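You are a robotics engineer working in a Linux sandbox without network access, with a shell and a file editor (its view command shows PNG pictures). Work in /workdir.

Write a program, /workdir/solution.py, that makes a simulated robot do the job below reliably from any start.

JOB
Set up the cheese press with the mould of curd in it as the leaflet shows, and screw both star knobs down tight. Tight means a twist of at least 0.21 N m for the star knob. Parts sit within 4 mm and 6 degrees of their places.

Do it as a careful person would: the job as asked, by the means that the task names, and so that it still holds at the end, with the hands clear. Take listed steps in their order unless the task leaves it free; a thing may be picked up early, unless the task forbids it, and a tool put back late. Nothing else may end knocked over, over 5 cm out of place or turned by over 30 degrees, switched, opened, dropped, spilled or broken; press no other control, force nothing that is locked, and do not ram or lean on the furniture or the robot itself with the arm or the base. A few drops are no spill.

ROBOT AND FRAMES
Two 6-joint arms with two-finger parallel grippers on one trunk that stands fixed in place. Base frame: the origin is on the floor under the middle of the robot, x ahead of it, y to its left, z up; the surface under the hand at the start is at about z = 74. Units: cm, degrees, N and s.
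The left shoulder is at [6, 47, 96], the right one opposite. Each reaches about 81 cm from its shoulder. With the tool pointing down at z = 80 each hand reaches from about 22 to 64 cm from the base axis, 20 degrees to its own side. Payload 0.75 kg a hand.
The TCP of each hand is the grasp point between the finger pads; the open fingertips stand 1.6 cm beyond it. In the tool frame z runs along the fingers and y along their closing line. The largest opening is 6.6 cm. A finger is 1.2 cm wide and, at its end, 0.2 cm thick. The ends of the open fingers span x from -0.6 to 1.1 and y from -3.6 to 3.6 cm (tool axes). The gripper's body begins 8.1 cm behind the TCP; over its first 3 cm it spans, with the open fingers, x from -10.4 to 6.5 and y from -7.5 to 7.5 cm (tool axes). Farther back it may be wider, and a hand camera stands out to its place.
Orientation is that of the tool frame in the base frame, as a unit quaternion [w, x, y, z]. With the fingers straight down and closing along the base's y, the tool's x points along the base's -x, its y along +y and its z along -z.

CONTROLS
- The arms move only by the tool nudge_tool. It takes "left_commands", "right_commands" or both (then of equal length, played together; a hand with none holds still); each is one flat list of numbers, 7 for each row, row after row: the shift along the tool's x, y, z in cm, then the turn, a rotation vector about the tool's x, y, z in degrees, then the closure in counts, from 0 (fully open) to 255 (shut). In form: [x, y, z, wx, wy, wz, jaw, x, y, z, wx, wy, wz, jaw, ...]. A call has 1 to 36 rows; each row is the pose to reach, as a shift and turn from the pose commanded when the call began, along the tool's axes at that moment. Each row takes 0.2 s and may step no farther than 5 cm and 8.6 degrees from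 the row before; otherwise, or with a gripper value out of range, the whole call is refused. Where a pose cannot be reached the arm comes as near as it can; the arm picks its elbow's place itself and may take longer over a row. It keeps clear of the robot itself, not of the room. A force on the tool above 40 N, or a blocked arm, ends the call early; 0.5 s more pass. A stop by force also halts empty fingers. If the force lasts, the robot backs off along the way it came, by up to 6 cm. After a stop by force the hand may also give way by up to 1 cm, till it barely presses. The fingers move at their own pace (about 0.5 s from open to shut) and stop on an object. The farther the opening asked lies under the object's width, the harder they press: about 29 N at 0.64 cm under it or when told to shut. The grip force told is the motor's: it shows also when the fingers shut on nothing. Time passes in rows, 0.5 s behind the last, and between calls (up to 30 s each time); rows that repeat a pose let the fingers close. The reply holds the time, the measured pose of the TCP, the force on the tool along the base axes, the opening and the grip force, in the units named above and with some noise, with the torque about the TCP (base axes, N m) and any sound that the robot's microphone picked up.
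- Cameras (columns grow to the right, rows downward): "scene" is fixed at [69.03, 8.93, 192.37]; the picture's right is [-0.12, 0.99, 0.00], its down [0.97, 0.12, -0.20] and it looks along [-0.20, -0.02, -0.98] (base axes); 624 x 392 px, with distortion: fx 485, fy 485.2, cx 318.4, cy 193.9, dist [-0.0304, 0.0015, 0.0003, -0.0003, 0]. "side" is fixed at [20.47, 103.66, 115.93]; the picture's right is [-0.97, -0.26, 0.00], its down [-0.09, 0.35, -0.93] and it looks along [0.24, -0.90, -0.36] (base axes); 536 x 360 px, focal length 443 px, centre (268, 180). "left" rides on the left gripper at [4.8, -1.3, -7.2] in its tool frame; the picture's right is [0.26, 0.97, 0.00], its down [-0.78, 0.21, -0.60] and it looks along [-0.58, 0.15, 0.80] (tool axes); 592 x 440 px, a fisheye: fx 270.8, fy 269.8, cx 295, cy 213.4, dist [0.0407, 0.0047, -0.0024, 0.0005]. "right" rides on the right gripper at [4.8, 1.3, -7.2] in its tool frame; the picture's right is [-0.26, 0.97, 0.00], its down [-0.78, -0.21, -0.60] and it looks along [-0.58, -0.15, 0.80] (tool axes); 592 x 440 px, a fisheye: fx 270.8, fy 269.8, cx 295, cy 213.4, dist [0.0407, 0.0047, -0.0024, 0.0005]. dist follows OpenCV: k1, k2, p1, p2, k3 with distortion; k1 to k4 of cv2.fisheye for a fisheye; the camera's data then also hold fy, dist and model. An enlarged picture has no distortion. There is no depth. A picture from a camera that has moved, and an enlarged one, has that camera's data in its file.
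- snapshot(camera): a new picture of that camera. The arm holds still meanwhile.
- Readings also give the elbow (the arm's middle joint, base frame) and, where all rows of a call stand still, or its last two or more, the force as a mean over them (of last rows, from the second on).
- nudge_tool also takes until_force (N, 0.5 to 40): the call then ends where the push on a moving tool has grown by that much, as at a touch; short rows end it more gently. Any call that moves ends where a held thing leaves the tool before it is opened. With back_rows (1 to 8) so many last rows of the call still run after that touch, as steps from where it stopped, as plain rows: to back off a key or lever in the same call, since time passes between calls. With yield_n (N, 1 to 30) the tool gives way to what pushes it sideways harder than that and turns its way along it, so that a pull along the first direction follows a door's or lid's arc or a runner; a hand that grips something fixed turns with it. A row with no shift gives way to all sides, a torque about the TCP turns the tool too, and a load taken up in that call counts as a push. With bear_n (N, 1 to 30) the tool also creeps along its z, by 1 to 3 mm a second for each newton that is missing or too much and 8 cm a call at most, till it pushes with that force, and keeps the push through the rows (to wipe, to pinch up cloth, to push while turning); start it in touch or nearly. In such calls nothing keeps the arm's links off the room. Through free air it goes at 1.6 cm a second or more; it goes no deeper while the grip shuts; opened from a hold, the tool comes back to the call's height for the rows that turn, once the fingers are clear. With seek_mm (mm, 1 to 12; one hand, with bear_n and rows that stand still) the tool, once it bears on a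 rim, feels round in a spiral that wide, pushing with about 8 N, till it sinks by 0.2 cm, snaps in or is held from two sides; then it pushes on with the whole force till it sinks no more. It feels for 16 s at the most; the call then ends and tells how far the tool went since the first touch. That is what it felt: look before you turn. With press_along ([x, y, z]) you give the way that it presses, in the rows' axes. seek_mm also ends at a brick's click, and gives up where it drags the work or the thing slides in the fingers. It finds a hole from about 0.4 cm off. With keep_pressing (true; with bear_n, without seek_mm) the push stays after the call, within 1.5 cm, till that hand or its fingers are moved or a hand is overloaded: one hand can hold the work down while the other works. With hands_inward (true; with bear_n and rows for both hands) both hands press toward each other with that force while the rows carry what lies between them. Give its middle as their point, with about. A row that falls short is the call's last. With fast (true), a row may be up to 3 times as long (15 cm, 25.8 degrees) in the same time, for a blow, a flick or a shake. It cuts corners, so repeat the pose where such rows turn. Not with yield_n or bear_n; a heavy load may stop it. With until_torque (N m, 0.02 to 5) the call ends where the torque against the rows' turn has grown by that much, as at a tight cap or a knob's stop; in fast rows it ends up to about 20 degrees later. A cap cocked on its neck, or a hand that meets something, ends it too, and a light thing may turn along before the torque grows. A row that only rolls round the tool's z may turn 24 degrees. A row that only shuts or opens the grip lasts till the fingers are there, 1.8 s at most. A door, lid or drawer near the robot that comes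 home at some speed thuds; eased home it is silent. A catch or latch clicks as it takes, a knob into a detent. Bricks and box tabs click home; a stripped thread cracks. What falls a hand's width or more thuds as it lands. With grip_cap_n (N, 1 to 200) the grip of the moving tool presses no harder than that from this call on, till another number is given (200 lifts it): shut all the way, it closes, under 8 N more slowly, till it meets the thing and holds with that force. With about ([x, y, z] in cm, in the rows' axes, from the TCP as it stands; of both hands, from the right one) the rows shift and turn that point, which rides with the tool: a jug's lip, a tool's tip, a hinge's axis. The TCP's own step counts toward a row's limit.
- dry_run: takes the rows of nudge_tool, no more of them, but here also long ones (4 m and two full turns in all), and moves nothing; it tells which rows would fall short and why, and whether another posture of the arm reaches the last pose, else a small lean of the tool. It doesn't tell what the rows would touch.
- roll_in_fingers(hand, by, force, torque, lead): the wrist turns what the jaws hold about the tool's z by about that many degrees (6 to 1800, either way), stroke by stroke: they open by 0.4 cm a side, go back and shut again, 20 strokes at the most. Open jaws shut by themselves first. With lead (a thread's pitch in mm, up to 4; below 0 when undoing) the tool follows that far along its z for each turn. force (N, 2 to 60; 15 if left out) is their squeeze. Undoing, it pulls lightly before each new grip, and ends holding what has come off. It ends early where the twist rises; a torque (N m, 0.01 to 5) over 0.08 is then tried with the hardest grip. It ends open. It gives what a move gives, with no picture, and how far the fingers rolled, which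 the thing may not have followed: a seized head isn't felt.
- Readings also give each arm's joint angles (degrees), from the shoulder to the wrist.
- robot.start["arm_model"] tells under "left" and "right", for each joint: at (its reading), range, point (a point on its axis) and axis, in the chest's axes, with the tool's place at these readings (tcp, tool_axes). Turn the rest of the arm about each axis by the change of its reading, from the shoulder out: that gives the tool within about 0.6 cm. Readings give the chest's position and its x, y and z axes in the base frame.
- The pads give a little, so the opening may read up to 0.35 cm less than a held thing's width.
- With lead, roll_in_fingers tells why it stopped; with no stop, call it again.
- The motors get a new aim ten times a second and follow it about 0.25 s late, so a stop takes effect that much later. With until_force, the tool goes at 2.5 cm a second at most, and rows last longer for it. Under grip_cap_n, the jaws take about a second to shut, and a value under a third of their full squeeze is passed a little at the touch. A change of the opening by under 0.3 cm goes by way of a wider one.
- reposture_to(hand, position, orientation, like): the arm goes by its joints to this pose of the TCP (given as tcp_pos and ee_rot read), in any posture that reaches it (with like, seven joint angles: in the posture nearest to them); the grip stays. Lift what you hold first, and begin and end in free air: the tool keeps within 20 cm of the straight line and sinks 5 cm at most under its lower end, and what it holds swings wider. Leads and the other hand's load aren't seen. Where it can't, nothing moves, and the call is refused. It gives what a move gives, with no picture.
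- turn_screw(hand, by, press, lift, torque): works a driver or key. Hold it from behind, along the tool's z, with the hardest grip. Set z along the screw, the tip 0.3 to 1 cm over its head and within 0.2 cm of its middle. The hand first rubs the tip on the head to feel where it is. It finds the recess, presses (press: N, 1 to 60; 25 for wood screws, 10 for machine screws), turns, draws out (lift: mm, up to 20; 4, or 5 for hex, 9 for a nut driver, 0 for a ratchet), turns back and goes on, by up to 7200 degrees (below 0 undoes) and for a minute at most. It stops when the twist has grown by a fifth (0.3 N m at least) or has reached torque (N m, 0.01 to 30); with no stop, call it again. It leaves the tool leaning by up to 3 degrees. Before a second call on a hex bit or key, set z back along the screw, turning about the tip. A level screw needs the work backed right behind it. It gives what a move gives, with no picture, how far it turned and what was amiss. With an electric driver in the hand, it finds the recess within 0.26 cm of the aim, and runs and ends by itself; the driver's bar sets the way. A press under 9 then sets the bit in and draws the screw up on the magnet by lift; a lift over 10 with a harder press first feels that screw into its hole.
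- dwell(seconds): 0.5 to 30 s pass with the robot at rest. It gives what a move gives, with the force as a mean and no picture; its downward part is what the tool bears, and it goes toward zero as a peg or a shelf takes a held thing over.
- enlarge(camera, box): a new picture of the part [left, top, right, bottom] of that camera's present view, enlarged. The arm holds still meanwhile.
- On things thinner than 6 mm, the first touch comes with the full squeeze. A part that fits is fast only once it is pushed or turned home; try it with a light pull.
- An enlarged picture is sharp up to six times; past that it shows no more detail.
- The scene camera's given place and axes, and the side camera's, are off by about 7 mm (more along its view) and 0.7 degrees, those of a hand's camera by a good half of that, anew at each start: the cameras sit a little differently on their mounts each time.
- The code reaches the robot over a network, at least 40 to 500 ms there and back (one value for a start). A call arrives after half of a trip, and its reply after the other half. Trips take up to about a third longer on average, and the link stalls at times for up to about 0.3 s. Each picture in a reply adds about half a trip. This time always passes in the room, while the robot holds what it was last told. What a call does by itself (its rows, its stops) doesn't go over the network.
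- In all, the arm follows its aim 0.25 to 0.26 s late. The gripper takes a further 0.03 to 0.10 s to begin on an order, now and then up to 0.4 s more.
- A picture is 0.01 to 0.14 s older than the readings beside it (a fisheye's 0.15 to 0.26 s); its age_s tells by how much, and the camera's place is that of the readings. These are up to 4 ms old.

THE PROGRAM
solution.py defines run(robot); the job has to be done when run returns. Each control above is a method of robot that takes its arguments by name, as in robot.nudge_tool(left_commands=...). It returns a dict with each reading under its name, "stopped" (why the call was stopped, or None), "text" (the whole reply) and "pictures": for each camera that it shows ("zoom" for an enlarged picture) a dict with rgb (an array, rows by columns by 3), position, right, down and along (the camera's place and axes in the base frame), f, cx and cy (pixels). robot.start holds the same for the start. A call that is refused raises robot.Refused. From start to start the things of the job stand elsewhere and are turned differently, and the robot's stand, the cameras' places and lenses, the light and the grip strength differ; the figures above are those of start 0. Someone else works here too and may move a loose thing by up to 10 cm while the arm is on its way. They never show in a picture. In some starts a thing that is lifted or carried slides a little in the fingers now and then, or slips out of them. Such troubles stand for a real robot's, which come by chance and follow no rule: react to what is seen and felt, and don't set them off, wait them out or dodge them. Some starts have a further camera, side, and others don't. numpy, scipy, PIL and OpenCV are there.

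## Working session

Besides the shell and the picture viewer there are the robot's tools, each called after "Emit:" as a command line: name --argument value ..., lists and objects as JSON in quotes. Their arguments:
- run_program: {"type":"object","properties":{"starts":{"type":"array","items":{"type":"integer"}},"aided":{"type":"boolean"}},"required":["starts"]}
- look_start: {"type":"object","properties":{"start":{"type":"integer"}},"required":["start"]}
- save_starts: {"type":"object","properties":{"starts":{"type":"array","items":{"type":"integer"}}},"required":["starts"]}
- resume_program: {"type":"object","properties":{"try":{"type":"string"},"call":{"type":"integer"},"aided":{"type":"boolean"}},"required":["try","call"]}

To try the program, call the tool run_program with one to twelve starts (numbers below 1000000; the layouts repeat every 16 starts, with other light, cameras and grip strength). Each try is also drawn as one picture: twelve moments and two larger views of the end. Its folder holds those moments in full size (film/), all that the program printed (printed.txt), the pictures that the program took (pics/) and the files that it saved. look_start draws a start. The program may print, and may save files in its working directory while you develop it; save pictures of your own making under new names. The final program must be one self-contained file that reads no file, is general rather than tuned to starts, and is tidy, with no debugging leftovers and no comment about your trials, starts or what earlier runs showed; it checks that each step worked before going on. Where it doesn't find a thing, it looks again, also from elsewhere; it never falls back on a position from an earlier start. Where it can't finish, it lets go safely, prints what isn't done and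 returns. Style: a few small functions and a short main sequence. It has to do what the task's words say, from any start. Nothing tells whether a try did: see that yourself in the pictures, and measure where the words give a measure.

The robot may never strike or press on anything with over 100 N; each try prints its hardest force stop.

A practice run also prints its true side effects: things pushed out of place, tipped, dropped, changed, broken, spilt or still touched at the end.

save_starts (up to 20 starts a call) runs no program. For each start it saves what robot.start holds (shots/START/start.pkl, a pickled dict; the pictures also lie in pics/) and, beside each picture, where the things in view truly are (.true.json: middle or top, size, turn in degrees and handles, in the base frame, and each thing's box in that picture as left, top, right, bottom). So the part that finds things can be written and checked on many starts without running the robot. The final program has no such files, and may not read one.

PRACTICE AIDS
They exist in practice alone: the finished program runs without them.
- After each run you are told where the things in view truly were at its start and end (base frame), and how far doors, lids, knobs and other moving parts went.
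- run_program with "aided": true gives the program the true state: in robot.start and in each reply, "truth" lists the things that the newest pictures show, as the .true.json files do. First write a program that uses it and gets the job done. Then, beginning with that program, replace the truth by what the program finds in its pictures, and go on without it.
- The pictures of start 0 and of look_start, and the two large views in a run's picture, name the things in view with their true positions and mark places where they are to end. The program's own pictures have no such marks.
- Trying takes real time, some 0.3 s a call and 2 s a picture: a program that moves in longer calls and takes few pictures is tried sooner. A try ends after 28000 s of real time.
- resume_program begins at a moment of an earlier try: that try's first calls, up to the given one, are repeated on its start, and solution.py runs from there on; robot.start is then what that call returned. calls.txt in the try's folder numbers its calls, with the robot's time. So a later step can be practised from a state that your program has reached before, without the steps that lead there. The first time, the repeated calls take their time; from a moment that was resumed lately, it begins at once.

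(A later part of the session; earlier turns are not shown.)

Emit:
run_program --starts '[0,1,2,4,6,10,12,13]' --aided true

```text
start 0: the program ran to its end; ended at 385 s after 322 calls; force stops 0; side effects: none; picture: runs/023_start0/film.png
truly, at the start (base frame, cm): press base middle [51.7, 9.1, 85.2], turned -95.0 degrees; whey pan middle [39.0, 34.9, 75.2], turned 7.0 degrees; draining grid middle [59.7, 36.3, 76.1], turned -81.0 degrees; cheese mould middle [73.1, -33.5, 77.6], turned -21.0 degrees; follower middle [37.7, -28.2, 76.0], turned -100.0 degrees; pressing block middle [29.5, -9.1, 76.8], turned -40.0 degrees; cross bar middle [42.2, 50.5, 75.0], turned -16.0 degrees; spring middle [39.3, -4.4, 75.6], turned -119.0 degrees; brass washer middle [58.1, -16.8, 76.0], turned -97.0 degrees; spring middle [66.0, 11.5, 75.6], turned -151.0 degrees; brass washer middle [53.1, -16.2, 76.0], turned -97.0 degrees; star knob middle [67.9, -21.1, 75.1], turned 33.0 degrees; star knob middle [37.5, -14.4, 75.1], turned 32.0 degrees; peg board middle [55.6, -17.0, 75.2], turned 173.0 degrees
truly, at the end (base frame, cm): press base middle [51.7, 9.1, 85.2], turned -95.0 degrees; whey pan middle [39.0, 34.9, 75.2], turned 7.0 degrees; draining grid middle [59.7, 36.3, 76.1], turned -81.0 degrees; cheese mould middle [73.1, -33.5, 77.6], turned -21.0 degrees; follower middle [37.7, -28.2, 76.0], turned -100.0 degrees; pressing block middle [26.7, -13.8, 76.4], turned -31.0 degrees; cross bar middle [42.2, 50.5, 75.0], turned -16.0 degrees; spring middle [37.9, -6.3, 74.7], turned 135.0 degrees; brass washer middle [58.2, -16.8, 76.0], turned -97.0 degrees; spring middle [66.3, 11.7, 75.6], turned -152.0 degrees; brass washer middle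 [53.0, -16.3, 76.4], turned -95.0 degrees; star knob middle [68.3, -20.8, 75.1], turned 32.0 degrees; star knob middle [37.3, -14.2, 75.1], turned 33.0 degrees; gingerbread roof middle [37.2, -80.0, 75.4], turned -90.0 degrees; gingerbread ridge middle [46.7, -80.0, 77.1], turned -90.0 degrees; gingerbread wall middle [51.1, -80.0, 78.3], turned -90.0 degrees

start 1: the program ran to its end; ended at 395 s after 329 calls; force stops 0; side effects: none; picture: runs/023_start1/film.png
truly, at the start (base frame, cm): press base middle [43.9, -6.5, 85.2], turned 5.0 degrees; whey pan middle [42.1, 17.7, 75.2], turned -119.0 degrees; draining grid middle [64.2, 22.2, 76.1], turned -108.0 degrees; cheese mould middle [31.7, -25.2, 77.6], turned 98.0 degrees; follower middle [20.7, -32.2, 76.0], turned -22.0 degrees; pressing block middle [67.0, -40.4, 76.8], turned -114.0 degrees; cross bar middle [46.2, 39.2, 75.0], turned -17.0 degrees; spring middle [56.2, -49.5, 75.6], turned -106.0 degrees; brass washer middle [58.5, -35.4, 76.0], turned -90.0 degrees; spring middle [34.2, -33.9, 75.6], turned -118.0 degrees; brass washer middle [53.5, -35.4, 76.0], turned -90.0 degrees; star knob middle [44.9, -42.4, 75.1], turned 121.0 degrees; star knob middle [59.1, -39.9, 75.9], turned 89.0 degrees; peg board middle [56.0, -35.9, 75.2], turned 180.0 degrees
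truly, at the end (base frame, cm): press base middle [43.9, -6.5, 85.2], turned 5.0 degrees; whey pan middle [42.1, 17.7, 75.2], turned -119.0 degrees; draining grid middle [64.2, 22.2, 76.1], turned -108.0 degrees; cheese mould middle [31.7, -25.2, 77.6], turned 98.0 degrees; follower middle [20.7, -32.2, 76.0], turned -22.0 degrees; pressing block middle [60.1, -40.2, 77.2], turned -100.0 degrees; cross bar middle [46.2, 39.2, 75.0], turned -17.0 degrees; spring middle [56.4, -49.3, 75.6], turned -108.0 degrees; brass washer middle [59.3, -35.1, 76.0], turned -81.0 degrees; spring middle [33.8, -34.1, 75.6], turned -113.0 degrees; brass washer middle [53.4, -35.4, 76.0], turned -90.0 degrees; star knob middle [44.7, -42.4, 75.1], turned 121.0 degrees; star knob middle [53.0, -39.8, 75.9], turned 83.0 degrees; folded green t-shirt middle [41.2, 80.5, 77.1], turned -89.0 degrees; folded green t-shirt middle [41.5, 81.0, 75.0], turned -91.0 degrees; gingerbread ridge middle [41.7, -95.0, 77.1], turned -90.0 degrees

start 2: the program ran to its end; ended at 376 s after 271 calls; force stops 0; side effects: none; picture: runs/023_start2/film.png
truly, at the start (base frame, cm): press base middle [53.3, -9.3, 85.2], turned -88.0 degrees; whey pan middle [33.1, 15.2, 75.2], turned -100.0 degrees; draining grid middle [56.8, 20.6, 76.1], turned -81.0 degrees; cheese mould middle [35.0, -26.4, 77.6], turned 94.0 degrees; follower middle [42.4, -51.9, 76.0], turned -106.0 degrees; pressing block middle [33.2, -12.7, 76.8], turned -58.0 degrees; cross bar middle [60.7, 35.8, 75.0], turned 166.0 degrees; spring middle [72.5, -40.7, 75.6], turned 22.0 degrees; brass washer middle [64.9, -43.7, 76.0], turned -90.0 degrees; spring middle [24.6, -34.1, 75.6], turned -12.0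 degrees; brass washer middle [59.9, -43.7, 76.0], turned -90.0 degrees; star knob middle [46.2, -26.8, 75.1], turned -151.0 degrees; star knob middle [60.7, -32.1, 75.1], turned -152.0 degrees; peg board middle [62.4, -44.2, 75.2], turned 180.0 degrees; leaflet middle [82.4, -14.5, 87.3], turned -91.0 degrees
truly, at the end (base frame, cm): press base middle [53.3, -9.3, 85.2], turned -88.0 degrees; whey pan middle [33.1, 15.2, 75.2], turned -100.0 degrees; draining grid middle [56.8, 20.6, 76.1], turned -81.0 degrees; cheese mould middle [35.0, -26.4, 77.6], turned 94.0 degrees; follower middle [42.4, -51.9, 76.0], turned -106.0 degrees; pressing block middle [36.9, -15.0, 76.4], turned -117.0 degrees; cross bar middle [60.7, 35.8, 75.0], turned 166.0 degrees; spring middle [75.2, -40.6, 74.7], turned 90.0 degrees; brass washer middle [69.6, -44.2, 74.2], turned -109.0 degrees; spring middle [24.5, -34.3, 75.6], turned -15.0 degrees; brass washer middle [59.9, -43.7, 76.0], turned -90.0 degrees; star knob middle [46.0, -26.8, 75.1], turned -150.0 degrees; star knob middle [61.3, -31.8, 75.1], turned -152.0 degrees; folded green t-shirt middle [46.2, 75.5, 77.1], turned -89.0 degrees; folded green t-shirt middle [46.5, 75.9, 75.0], turned -91.0 degrees

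start 4: the program ran to its end; ended at 326 s after 274 calls; force stops 0; side effects: none; picture: runs/023_start4/film.png
truly, at the start (base frame, cm): press base middle [40.9, -9.9, 85.2], turned 179.0 degrees; whey pan middle [46.1, 17.3, 75.2], turned 32.0 degrees; draining grid middle [62.4, 12.1, 76.1], turned -93.0 degrees; cheese mould middle [47.8, -25.7, 77.6], turned -9.0 degrees; follower middle [60.4, -58.3, 76.0], turned -31.0 degrees; pressing block middle [62.5, -1.9, 76.8], turned -76.0 degrees; cross bar middle [46.9, 35.5, 75.0], turned 29.0 degrees; spring middle [50.4, -44.4, 75.6], turned 32.0 degrees; brass washer middle [65.6, -34.4, 76.0], turned -91.0 degrees; spring middle [55.6, -24.2, 75.6], turned 51.0 degrees; brass washer middle [60.6, -34.4, 76.0], turned -91.0 degrees; star knob middle [38.5, -33.4, 75.1], turned -118.0 degrees; star knob middle [73.0, -49.3, 75.1], turned 42.0 degrees
truly, at the end (base frame, cm): press base middle [40.9, -9.9, 85.2], turned 179.0 degrees; whey pan middle [46.1, 17.3, 75.2], turned 32.0 degrees; draining grid middle [62.4, 12.1, 76.1], turned -93.0 degrees; cheese mould middle [47.8, -25.7, 77.6], turned -9.0 degrees; follower middle [60.4, -58.3, 76.0], turned -31.0 degrees; pressing block middle [62.5, -1.9, 76.8], turned -76.0 degrees; cross bar middle [46.9, 35.5, 75.0], turned 29.0 degrees; spring middle [50.6, -44.6, 75.6], turned 24.0 degrees; brass washer middle [65.6, -34.4, 76.0], turned -91.0 degrees; spring middle [58.9, -24.0, 74.7], turned 96.0 degrees; brass washer middle [60.7, -34.3, 76.0], turned -91.0 degrees; star knob middle [38.6, -33.6, 75.1], turned -119.0 degrees; star knob middle [73.2, -49.5, 75.1], turned 42.0 degrees; folded green t-shirt middle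 [46.2, 75.5, 77.1], turned -89.0 degrees; folded green t-shirt middle [46.5, 76.0, 75.0], turned -91.0 degrees

start 6: the program ran to its end; ended at 364 s after 297 calls; force stops 0; side effects: none; picture: runs/023_start6/film.png
truly, at the start (base frame, cm): press base middle [41.7, -7.6, 85.2], turned -18.0 degrees; whey pan middle [39.1, 13.5, 75.2], turned -100.0 degrees; draining grid middle [55.7, 14.0, 76.1], turned -108.0 degrees; cheese mould middle [37.8, -28.7, 77.6], turned -53.0 degrees; follower middle [30.9, -40.6, 76.0], turned -80.0 degrees; pressing block middle [50.1, -24.7, 76.8], turned -124.0 degrees; cross bar middle [47.1, 31.9, 75.0], turned 171.0 degrees; spring middle [41.9, -41.4, 75.6], turned 126.0 degrees; brass washer middle [56.7, -44.8, 76.0], turned -90.0 degrees; spring middle [59.2, -25.8, 75.6], turned 39.0 degrees; brass washer middle [51.7, -44.8, 76.0], turned -90.0 degrees; star knob middle [77.3, -47.1, 75.1], turned -141.0 degrees; star knob middle [68.4, -28.0, 75.1], turned 41.0 degrees; peg board middle [54.2, -45.3, 75.2], turned -180.0 degrees
truly, at the end (base frame, cm): press base middle [41.7, -7.6, 85.2], turned -18.0 degrees; whey pan middle [39.1, 13.5, 75.2], turned -100.0 degrees; draining grid middle [55.7, 14.0, 76.1], turned -108.0 degrees; cheese mould middle [37.8, -28.7, 77.6], turned -53.0 degrees; follower middle [30.9, -40.6, 76.0], turned -80.0 degrees; pressing block middle [47.4, -30.5, 76.4], turned 113.0 degrees; cross bar middle [47.1, 31.9, 75.0], turned 171.0 degrees; spring middle [41.8, -41.2, 75.6], turned 125.0 degrees; brass washer middle [56.7, -44.8, 76.0], turned -82.0 degrees; spring middle [59.3, -25.6, 75.6], turned 35.0 degrees; brass washer middle [51.6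, -44.8, 76.0], turned -90.0 degrees; star knob middle [77.4, -47.2, 75.1], turned -141.0 degrees; star knob middle [73.9, -37.7, 75.4], turned 53.0 degrees; folded green t-shirt middle [41.2, 75.5, 77.1], turned -89.0 degrees; folded green t-shirt middle [41.5, 75.9, 75.0], turned -91.0 degrees; gingerbread ridge middle [41.7, -100.0, 77.1], turned -90.0 degrees

start 10: the program ran to its end; ended at 344 s after 309 calls; force stops 0; side effects: none; picture: runs/023_start10/film.png
truly, at the start (base frame, cm): press base middle [48.0, -2.9, 85.2], turned -96.0 degrees; whey pan middle [47.3, 22.2, 75.2], turned -80.0 degrees; draining grid middle [63.5, 24.4, 76.1], turned -69.0 degrees; cheese mould middle [45.2, -24.5, 77.6], turned 91.0 degrees; follower middle [67.7, -52.5, 76.0], turned 70.0 degrees; pressing block middle [48.7, -38.3, 76.8], turned 67.0 degrees; cross bar middle [57.2, 38.9, 75.0], turned 168.0 degrees; spring middle [41.1, -35.0, 75.6], turned 39.0 degrees; brass washer middle [67.0, -37.0, 76.0], turned -90.0 degrees; spring middle [56.1, -25.2, 75.6], turned 165.0 degrees; brass washer middle [62.0, -37.0, 76.0], turned -90.0 degrees; star knob middle [74.9, -29.6, 75.1], turned 77.0 degrees; star knob middle [55.6, -42.0, 75.1], turned -79.0 degrees; peg board middle [64.5, -37.5, 75.2], turned 180.0 degrees
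truly, at the end (base frame, cm): press base middle [48.0, -2.9, 85.2], turned -96.0 degrees; whey pan middle [47.3, 22.2, 75.2], turned -80.0 degrees; draining grid middle [63.5, 24.4, 76.1], turned -69.0 degrees; cheese mould middle [45.2, -24.5, 77.6], turned 91.0 degrees; follower middle [67.7, -52.5, 76.0], turned 70.0 degrees; pressing block middle [44.6, -40.6, 76.4], turned 119.0 degrees; cross bar middle [57.2, 38.9, 75.0], turned 168.0 degrees; spring middle [41.2, -35.3, 75.6], turned 36.0 degrees; brass washer middle [67.0, -37.0, 76.0], turned -90.0 degrees; spring middle [56.7, -25.4, 75.6], turned 158.0 degrees; brass washer middle [62.1, -37.0, 76.0], turned -90.0 degrees; star knob middle [75.0, -30.8, 75.4], turned 69.0 degrees; star knob middle [55.6, -42.0, 75.1], turned -79.0 degrees; folded green t-shirt middle [51.2, 80.5, 77.1], turned -89.0 degrees; folded green t-shirt middle [51.5, 80.9, 75.0], turned -91.0 degrees; gingerbread roof middle [42.2, -95.0, 75.4], turned -90.0 degrees

start 12: the program ran to its end; ended at 439 s after 310 calls; force stops 0; side effects: none; picture: runs/023_start12/film.png
truly, at the start (base frame, cm): press base middle [41.4, -14.1, 85.2], turned 2.0 degrees; whey pan middle [33.9, 7.3, 75.2], turned -21.0 degrees; draining grid middle [55.2, 8.1, 76.1], turned -79.0 degrees; cheese mould middle [51.4, -32.6, 77.6], turned 85.0 degrees; follower middle [42.8, -47.1, 76.0], turned -89.0 degrees; pressing block middle [39.5, -58.4, 76.8], turned 41.0 degrees; cross bar middle [57.2, 28.8, 75.0], turned 3.0 degrees; spring middle [43.3, -30.0, 75.6], turned -41.0 degrees; brass washer middle [57.5, -48.2, 76.0], turned -98.0 degrees; spring middle [38.6, -38.7, 75.6], turned 134.0 degrees;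 brass washer middle [52.5, -47.5, 76.0], turned -98.0 degrees; star knob middle [70.2, -52.2, 75.1], turned -13.0 degrees; star knob middle [29.4, -30.9, 75.1], turned -66.0 degrees; peg board middle [54.9, -48.3, 75.2], turned 172.0 degrees
truly, at the end (base frame, cm): press base middle [41.4, -14.1, 85.2], turned 2.0 degrees; whey pan middle [33.9, 7.3, 75.2], turned -21.0 degrees; draining grid middle [55.2, 8.1, 76.1], turned -79.0 degrees; cheese mould middle [51.4, -32.6, 77.6], turned 85.0 degrees; follower middle [42.8, -47.1, 76.0], turned -89.0 degrees; pressing block middle [39.4, -58.3, 76.8], turned 41.0 degrees; cross bar middle [57.2, 28.8, 75.0], turned 3.0 degrees; spring middle [43.3, -30.0, 75.6], turned -42.0 degrees; brass washer middle [65.0, -48.6, 74.2], turned -176.0 degrees; spring middle [38.6, -39.0, 75.6], turned 134.0 degrees; brass washer middle [52.4, -47.5, 76.0], turned -97.0 degrees; star knob middle [70.5, -52.4, 75.1], turned -13.0 degrees; star knob middle [29.2, -31.1, 75.1], turned -66.0 degrees; folded green t-shirt middle [41.2, 70.5, 77.1], turned -89.0 degrees; folded green t-shirt middle [41.5, 70.9, 75.0], turned -91.0 degrees

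start 13: the program ran to its end; ended at 364 s after 319 calls; force stops 0; side effects: none; picture: runs/023_start13/film.png
truly, at the start (base frame, cm): press base middle [47.7, -8.2, 85.2], turned 14.0 degrees; whey pan middle [47.3, 18.6, 75.2], turned -85.0 degrees; draining grid middle [65.8, 15.2, 76.1], turned -83.0 degrees; cheese mould middle [45.5, -29.2, 77.6], turned 177.0 degrees; follower middle [78.6, -40.1, 76.0], turned 175.0 degrees; pressing block middle [32.1, -39.3, 76.8], turned 68.0 degrees; cross bar middle [63.9, 34.3, 75.0], turned -23.0 degrees; spring middle [54.3, -61.7, 75.6], turned -127.0 degrees; brass washer middle [60.0, -44.7, 76.0], turned -91.0 degrees; spring middle [47.9, -45.7, 75.6], turned 53.0 degrees; brass washer middle [55.0, -44.5, 76.0], turned -91.0 degrees; star knob middle [60.9, -32.2, 75.1], turned -161.0 degrees; star knob middle [59.4, -23.2, 75.1], turned -3.0 degrees; peg board middle [57.5, -45.1, 75.2], turned 179.0 degrees
truly, at the end (base frame, cm): press base middle [47.7, -8.2, 85.2], turned 14.0 degrees; whey pan middle [47.3, 18.6, 75.2], turned -85.0 degrees; draining grid middle [65.8, 15.2, 76.1], turned -83.0 degrees; cheese mould middle [45.5, -29.2, 77.6], turned 177.0 degrees; follower middle [78.6, -40.1, 76.0], turned 175.0 degrees; pressing block middle [34.5, -38.4, 76.8], turned 68.0 degrees; cross bar middle [63.9, 34.3, 75.0], turned -23.0 degrees; spring middle [54.6, -61.8, 75.6], turned -125.0 degrees; brass washer middle [66.5, -43.1, 74.2], turned 72.0 degrees; spring middle [47.8, -45.4, 75.6], turned 55.0 degrees; brass washer middle [54.9, -44.6, 76.0], turned -91.0 degrees; star knob middle [60.4, -32.6, 75.1], turned -161.0 degrees; star knob middle [59.2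, -23.2, 75.1], turned -3.0 degrees; folded green t-shirt middle [46.2, 75.5, 77.1], turned -89.0 degrees; folded green t-shirt middle [46.5, 75.9, 75.0], turned -91.0 degrees
```

```bash
cd /workdir; ls; wc -l src/*.py; ls runs | tail -30; grep -E "DROP|END|TROUBLE|CHECKPOINT" runs/023_*/log.txt | cut -c1-260 | head -120
```

```text
data
dev
pics
runs
shots
solution.py
src
start0
   86 src/a_geometry.py
  103 src/b_shapes.py
  155 src/c_parts.py
  162 src/d_vision.py
  132 src/e_table.py
  126 src/f_survey.py
  248 src/g_arm.py
  214 src/h_room.py
  232 src/i_plan.py
  167 src/j_skills.py
   68 src/k_screw.py
   60 src/l_main.py
 1753 total
020_start5
020_start8
021_start1
021_start10
021_start12
021_start13
021_start14
021_start15
021_start6
021_start9
022_start32
022_start33
022_start34
022_start35
022_start36
022_start37
022_start39
022_start40
022_start41
022_start43
022_start46
022_start47
023_start0
023_start1
023_start10
023_start12
023_start13
023_start2
023_start4
023_start6
runs/023_start0/log.txt: 33 CHECKPOINT 33 ready
runs/023_start0/log.txt: 51 DROP spring 2.37 lean 0.0 (array([-0.6, -1.2,  1.6]), 0, [1.6, 1.6, 3.2])
runs/023_start0/log.txt: 75 DROP spring 3.55 lean 0.0 (array([-0.6, -1.1,  1.6]), 0, [1.6, 1.6, 3.2])
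runs/023_start0/log.txt: 92 DROP spring 6.66 lean 0.0 (array([-1.8, -3.1,  0.7]), 90, [1.6, 1.6, 3.2])
runs/023_start0/log.txt:117 DROP spring 3.73 lean 40.0 (array([-0.3, -1.2,  1.6]), 0, [1.6, 1.6, 3.2])
runs/023_start0/log.txt:136 DROP spring 6.86 lean 40.0 (array([-0.1, -0.8,  1.6]), 0, [1.6, 1.6, 3.2])
runs/023_start0/log.txt:159 DROP spring 16.36 lean 40.0 (array([-0.2, -0.9,  1.6]), 0, [1.6, 1.6, 3.2])
runs/023_start0/log.txt:178 DROP star knob 2.21 lean 35.0 (array([-0.1, -1. ,  1.1]), 0, [3.3, 3.3, 2.3])
runs/023_start0/log.txt:195 DROP star knob 4.2 lean 35.0 (array([-0. , -0.9,  1.1]), 0, [3.3, 3.3, 2.3])
runs/023_start0/log.txt:213 DROP star knob 8.33 lean 35.0 (array([ 0.1, -0.8,  1.1]), 0, [3.3, 3.3, 2.3])
runs/023_start0/log.txt:231 DROP star knob 4.39 lean 0.0 (array([-0.6, -1.4,  1.1]), 0, [3.3, 3.3, 2.3])
runs/023_start0/log.txt:250 DROP star knob 6.94 lean 0.0 (array([-0.6, -1.1,  1.1]), 0, [3.3, 3.3, 2.3])
runs/023_start0/log.txt:267 DROP star knob 12.74 lean 0.0 (array([-0.6, -1. ,  1.1]), 0, [3.3, 3.3, 2.3])
runs/023_start0/log.txt:285 DROP pressing block 5.73 lean 0.0 (array([-3.2, -6. ,  2.4]), 90, [4.8, 4.8, 5.6])
runs/023_start0/log.txt:305 DROP washer 4.2 lean 0.0 (array([-0.5, -1.2,  0.6]), 24, [2.8, 2.8, 0.5])
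runs/023_start0/log.txt:312 END [('pressing block', [26.7, -13.8, 76.4], -31.0, 90), ('spring', [37.9, -6.3, 74.7], 135.0, 90), ('brass washer', [53.0, -16.3, 76.4], -95.0, 24)]
runs/023_start0/log.txt:312 CHECKPOINT 312 dropped
runs/023_start1/log.txt: 33 CHECKPOINT 33 ready
runs/023_start1/log.txt: 52 DROP spring 2.39 lean 0.0 (array([1.9, 0.2, 1.6]), 0, [1.6, 1.6, 3.2])
runs/023_start1/log.txt: 69 DROP spring 4.97 lean 0.0 (array([1.6, 0.1, 1.6]), 0, [1.6, 1.6, 3.2])
runs/023_start1/log.txt: 86 DROP spring 6.52 lean 0.0 (array([1.4, 0.1, 1.6]), 0, [1.6, 1.6, 3.2])
runs/023_start1/log.txt:111 DROP spring 4.74 lean 0.0 (array([2.3, 0.6, 1.6]), 0, [1.6, 1.6, 3.2])
runs/023_start1/log.txt:128 DROP spring 6.4 lean 0.0 (array([2.5, 0.7, 1.6]), 0, [1.6, 1.6, 3.2])
runs/023_start1/log.txt:149 DROP spring 18.32 lean 0.0 (array([2.4, 0.8, 1.6]), 0, [1.6, 1.6, 3.2])
runs/023_start1/log.txt:167 DROP star knob 2.01 lean 0.0 (array([1.9, 0.6, 1.1]), 0, [3.3, 3.3, 2.3])
runs/023_start1/log.txt:188 DROP star knob 4.98 lean 0.0 (array([1.9, 0.7, 1.1]), 0, [3.3, 3.3, 2.3])
runs/023_start1/log.txt:210 DROP star knob 6.39 lean 0.0 (array([2.1, 0.7, 1.1]), 0, [3.3, 3.3, 2.3])
runs/023_start1/log.txt:231 DROP star knob 3.84 lean 0.0 (array([1.9, 0.6, 1.1]), 0, [3.3, 3.3, 2.3])
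runs/023_start1/log.txt:253 DROP star knob 8.24 lean 0.0 (array([1.9, 0.5, 1.1]), 0, [3.3, 3.3, 2.3])
runs/023_start1/log.txt:274 DROP star knob 16.75 lean 0.0 (array([1.9, 0.5, 1.1]), 0, [3.3, 3.3, 2.3])
runs/023_start1/log.txt:294 DROP pressing block 5.81 lean 10.0 (array([-4.5,  1.9,  3.2]), 88, [4.8, 4.8, 5.6])
runs/023_start1/log.txt:312 DROP washer 4.34 lean 0.0 (array([2.6, 1.1, 0.2]), 52, [2.8, 2.8, 0.5])
runs/023_start1/log.txt:319 END [('pressing block', [60.1, -40.2, 77.2], -100.0, 88), ('brass washer', [59.3, -35.1, 76.0], -81.0, 52)]
runs/023_start1/log.txt:319 CHECKPOINT 319 dropped
runs/023_start10/log.txt: 33 CHECKPOINT 33 ready
runs/023_start10/log.txt: 52 DROP spring 1.88 lean 0.0 (array([1.5, 0.2, 1.6]), 0, [1.6, 1.6, 3.2])
runs/023_start10/log.txt: 70 DROP spring 3.21 lean 0.0 (array([1.6, 0.2, 1.6]), 0, [1.6, 1.6, 3.2])
runs/023_start10/log.txt: 87 DROP spring 8.06 lean 0.0 (array([1.7, 0.1, 1.6]), 0, [1.6, 1.6, 3.2])
runs/023_start10/log.txt:110 DROP spring 4.06 lean 0.0 (array([1.8, 0.4, 1.6]), 0, [1.6, 1.6, 3.2])
runs/023_start10/log.txt:128 DROP spring 6.48 lean 0.0 (array([2.2, 0.1, 1.6]), 0, [1.6, 1.6, 3.2])
runs/023_start10/log.txt:150 DROP spring 15.25 lean 0.0 (array([2.2, 0.2, 1.6]), 0, [1.6, 1.6, 3.2])
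runs/023_start10/log.txt:173 DROP star knob 2.06 lean 50.0 (array([1.8, 0.7, 1.1]), 0, [3.3, 3.3, 2.3])
runs/023_start10/log.txt:194 DROP star knob 4.7 lean 50.0 (array([ 1.8, -0.9,  1.4]), 57, [3.3, 3.3, 2.3])
runs/023_start10/log.txt:215 DROP star knob 3.33 lean 0.0 (array([1.5, 0.4, 1.1]), 0, [3.3, 3.3, 2.3])
runs/023_start10/log.txt:233 DROP star knob 7.09 lean 0.0 (array([1.6, 0.4, 1.1]), 0, [3.3, 3.3, 2.3])
runs/023_start10/log.txt:250 DROP star knob 16.72 lean 0.0 (array([1.6, 0.3, 1.1]), 0, [3.3, 3.3, 2.3])
runs/023_start10/log.txt:272 DROP pressing block 5.67 lean 0.0 (array([-2.5, -1.9,  2.4]), 90, [4.8, 4.8, 5.6])
runs/023_start10/log.txt:292 DROP washer 4.36 lean 0.0 (array([1.7, 0.4, 0.2]), 0, [2.8, 2.8, 0.5])
runs/023_start10/log.txt:299 END [('pressing block', [44.6, -40.6, 76.4], 119.0, 90), ('star knob', [75.0, -30.8, 75.4], 69.0, 57)]
runs/023_start10/log.txt:299 CHECKPOINT 299 dropped
runs/023_start12/log.txt: 33 CHECKPOINT 33 ready
runs/023_start12/log.txt: 51 DROP spring 1.66 lean 0.0 (array([-1.3,  0.8,  1.6]), 0, [1.6, 1.6, 3.2])
runs/023_start12/log.txt: 68 DROP spring 3.71 lean 0.0 (array([-1.4,  0.8,  1.6]), 0, [1.6, 1.6, 3.2])
runs/023_start12/log.txt: 85 DROP spring 5.85 lean 0.0 (array([-1.1,  0.9,  1.6]), 0, [1.6, 1.6, 3.2])
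runs/023_start12/log.txt:103 DROP spring 4.43 lean 0.0 (array([-1.2,  0.8,  1.6]), 0, [1.6, 1.6, 3.2])
runs/023_start12/log.txt:120 DROP spring 8.42 lean 0.0 (array([-1.1,  0.8,  1.6]), 0, [1.6, 1.6, 3.2])
runs/023_start12/log.txt:138 DROP spring 16.66 lean 0.0 (array([-1.1,  0.6,  1.6]), 0, [1.6, 1.6, 3.2])
runs/023_start12/log.txt:160 DROP star knob 1.66 lean 25.0 (array([-1.2,  0.6,  1.1]), 0, [3.3, 3.3, 2.3])
runs/023_start12/log.txt:177 DROP star knob 4.92 lean 25.0 (array([-1.1,  0.5,  1.1]), 0, [3.3, 3.3, 2.3])
runs/023_start12/log.txt:198 DROP star knob 8.66 lean 25.0 (array([-0.9,  0.4,  1.1]), 0, [3.3, 3.3, 2.3])
runs/023_start12/log.txt:216 DROP star knob 4.21 lean 0.0 (array([-1.2,  0.8,  1.1]), 0, [3.3, 3.3, 2.3])
runs/023_start12/log.txt:233 DROP star knob 7.47 lean 0.0 (array([-1.1,  0.9,  1.1]), 0, [3.3, 3.3, 2.3])
runs/023_start12/log.txt:250 DROP star knob 18.11 lean 0.0 (array([-1.3,  0.7,  1.1]), 0, [3.3, 3.3, 2.3])
runs/023_start12/log.txt:270 DROP pressing block 5.03 lean 0.0 (array([-1.3,  0.9,  2.8]), 0, [4.8, 4.8, 5.6])
runs/023_start12/log.txt:293 DROP washer 6.14 lean 0.0 (array([ 6.4,  0.4, -1.6]), 0, [2.8, 2.8, 0.5])
runs/023_start12/log.txt:300 END []
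runs/023_start12/log.txt:300 CHECKPOINT 300 dropped
runs/023_start13/log.txt: 33 CHECKPOINT 33 ready
runs/023_start13/log.txt: 54 DROP spring 2.12 lean 0.0 (array([0.6, 0.9, 1.6]), 0, [1.6, 1.6, 3.2])
runs/023_start13/log.txt: 73 DROP spring 3.25 lean 0.0 (array([0.8, 0.9, 1.6]), 0, [1.6, 1.6, 3.2])
runs/023_start13/log.txt: 90 DROP spring 6.09 lean 0.0 (array([1. , 0.9, 1.6]), 0, [1.6, 1.6, 3.2])
runs/023_start13/log.txt:108 DROP spring 4.46 lean 0.0 (array([0.5, 1.1, 1.6]), 0, [1.6, 1.6, 3.2])
runs/023_start13/log.txt:125 DROP spring 7.18 lean 0.0 (array([0.4, 1.1, 1.6]), 0, [1.6, 1.6, 3.2])
runs/023_start13/log.txt:142 DROP spring 14.06 lean 0.0 (array([0.5, 1.2, 1.6]), 0, [1.6, 1.6, 3.2])
runs/023_start13/log.txt:160 DROP star knob 2.42 lean 10.0 (array([0.3, 0.9, 1.1]), 0, [3.3, 3.3, 2.3])
runs/023_start13/log.txt:177 DROP star knob 3.91 lean 10.0 (array([0.2, 1.1, 1.1]), 0, [3.3, 3.3, 2.3])
runs/023_start13/log.txt:194 DROP star knob 8.16 lean 10.0 (array([0.1, 1.1, 1.1]), 0, [3.3, 3.3, 2.3])
runs/023_start13/log.txt:212 DROP star knob 4.25 lean 0.0 (array([0.6, 0.9, 1.1]), 0, [3.3, 3.3, 2.3])
runs/023_start13/log.txt:231 DROP star knob 7.66 lean 0.0 (array([0.5, 0.8, 1.1]), 0, [3.3, 3.3, 2.3])
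runs/023_start13/log.txt:253 DROP star knob 17.23 lean 0.0 (array([-0. ,  0.6,  1.1]), 0, [3.3, 3.3, 2.3])
runs/023_start13/log.txt:276 DROP pressing block 6.88 lean 0.0 (array([2.9, 1.6, 2.8]), 0, [4.8, 4.8, 5.6])
runs/023_start13/log.txt:302 DROP washer 5.25 lean 0.0 (array([-4.6,  1.2,  0.2]), 0, [2.8, 2.8, 0.5])
runs/023_start13/log.txt:309 END []
runs/023_start13/log.txt:309 CHECKPOINT 309 dropped
runs/023_start2/log.txt: 33 CHECKPOINT 33 ready
runs/023_start2/log.txt: 51 DROP spring 2.0 lean 5.0 (array([0.3, 0.7, 1.6]), 0, [1.6, 1.6, 3.2])
runs/023_start2/log.txt: 69 DROP spring 3.69 lean 0.0 (array([0.3, 0.5, 1.6]), 0, [1.6, 1.6, 3.2])
runs/023_start2/log.txt: 86 DROP spring 5.69 lean 0.0 (array([0.3, 0.5, 1.6]), 0, [1.6, 1.6, 3.2])
runs/023_start2/log.txt:111 DROP spring 4.37 lean 30.0 (array([2.9, 0.4, 0.7]), 90, [1.6, 1.6, 3.2])
runs/023_start2/log.txt:131 DROP star knob 1.88 lean 0.0 (array([0.9, 0.5, 1.1]), 0, [3.3, 3.3, 2.3])
runs/023_start2/log.txt:148 DROP star knob 3.24 lean 0.0 (array([0.9, 0.5, 1.1]), 0, [3.3, 3.3, 2.3])
runs/023_start2/log.txt:166 DROP star knob 6.28 lean 0.0 (array([1. , 0.6, 1.1]), 0, [3.3, 3.3, 2.3])
runs/023_start2/log.txt:184 DROP star knob 4.09 lean 0.0 (array([0.3, 0.5, 1.1]), 0, [3.3, 3.3, 2.3])
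runs/023_start2/log.txt:201 DROP star knob 7.38 lean 0.0 (array([0.2, 0.4, 1.1]), 0, [3.3, 3.3, 2.3])
runs/023_start2/log.txt:218 DROP star knob 15.5 lean 0.0 (array([0.2, 0.4, 1.1]), 0, [3.3, 3.3, 2.3])
runs/023_start2/log.txt:236 DROP pressing block 6.43 lean 0.0 (array([ 4.2, -1.8,  2.4]), 90, [4.8, 4.8, 5.6])
runs/023_start2/log.txt:254 DROP washer 5.47 lean 5.0 (array([-4.8,  0.4,  0.2]), 0, [2.8, 2.8, 0.5])
runs/023_start2/log.txt:261 END [('pressing block', [36.9, -15.0, 76.4], -117.0, 90), ('spring', [75.2, -40.6, 74.7], 90.0, 90), ('brass washer', [69.6, -44.2, 74.2], -109.0, 180)]
runs/023_start2/log.txt:261 CHECKPOINT 261 dropped
runs/023_start4/log.txt: 33 CHECKPOINT 33 ready
runs/023_start4/log.txt: 51 DROP spring 2.24 lean 0.0 (array([-0.2,  0.6,  1.6]), 0, [1.6, 1.6, 3.2])
runs/023_start4/log.txt: 68 DROP spring 4.65 lean 0.0 (array([-0.2,  0.6,  1.6]), 0, [1.6, 1.6, 3.2])
runs/023_start4/log.txt: 85 DROP spring 7.45 lean 0.0 (array([-0.1,  0.5,  1.6]), 0, [1.6, 1.6, 3.2])
runs/023_start4/log.txt:104 DROP spring 4.9 lean 0.0 (array([3. , 0.9, 0.7]), 90, [1.6, 1.6, 3.2])
runs/023_start4/log.txt:124 DROP star knob 1.6 lean 30.0 (array([-0.2,  0.6,  1.1]), 0, [3.3, 3.3, 2.3])
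runs/023_start4/log.txt:141 DROP star knob 4.0 lean 30.0 (array([-0.2,  0.6,  1.1]), 0, [3.3, 3.3, 2.3])
runs/023_start4/log.txt:159 DROP star knob 5.61 lean 30.0 (array([-0. ,  0.5,  1.1]), 0, [3.3, 3.3, 2.3])
runs/023_start4/log.txt:179 DROP star knob 3.34 lean 0.0 (array([-0.3,  0.5,  1.1]), 0, [3.3, 3.3, 2.3])
runs/023_start4/log.txt:196 DROP star knob 7.31 lean 0.0 (array([-0.2,  0.5,  1.1]), 0, [3.3, 3.3, 2.3])
runs/023_start4/log.txt:213 DROP star knob 18.09 lean 0.0 (array([-0.1,  0.4,  1.1]), 0, [3.3, 3.3, 2.3])
runs/023_start4/log.txt:233 DROP pressing block 7.28 lean 55.0 (array([-0.3,  0.7,  2.8]), 0, [4.8, 4.8, 5.6])
runs/023_start4/log.txt:257 DROP washer 5.19 lean 0.0 (array([-0.2,  0.8,  0.2]), 0, [2.8, 2.8, 0.5])
runs/023_start4/log.txt:264 END [('spring', [58.9, -24.0, 74.7], 96.0, 90)]
runs/023_start4/log.txt:264 CHECKPOINT 264 dropped
runs/023_start6/log.txt: 33 CHECKPOINT 33 ready
runs/023_start6/log.txt: 51 DROP spring 2.41 lean 0.0 (array([-0.2, -0.3,  1.6]), 0, [1.6, 1.6, 3.2])
runs/023_start6/log.txt: 68 DROP spring 4.5 lean 0.0 (array([-0.2, -0.3,  1.6]), 0, [1.6, 1.6, 3.2])
runs/023_start6/log.txt: 86 DROP spring 8.55 lean 0.0 (array([-0.1, -0.2,  1.6]), 0, [1.6, 1.6, 3.2])
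runs/023_start6/log.txt:105 DROP spring 3.62 lean 0.0 (array([-0.4, -0.1,  1.6]), 0, [1.6, 1.6, 3.2])
runs/023_start6/log.txt:122 DROP spring 8.29 lean 0.0 (array([-0.5, -0.2,  1.6]), 0, [1.6, 1.6, 3.2])
```

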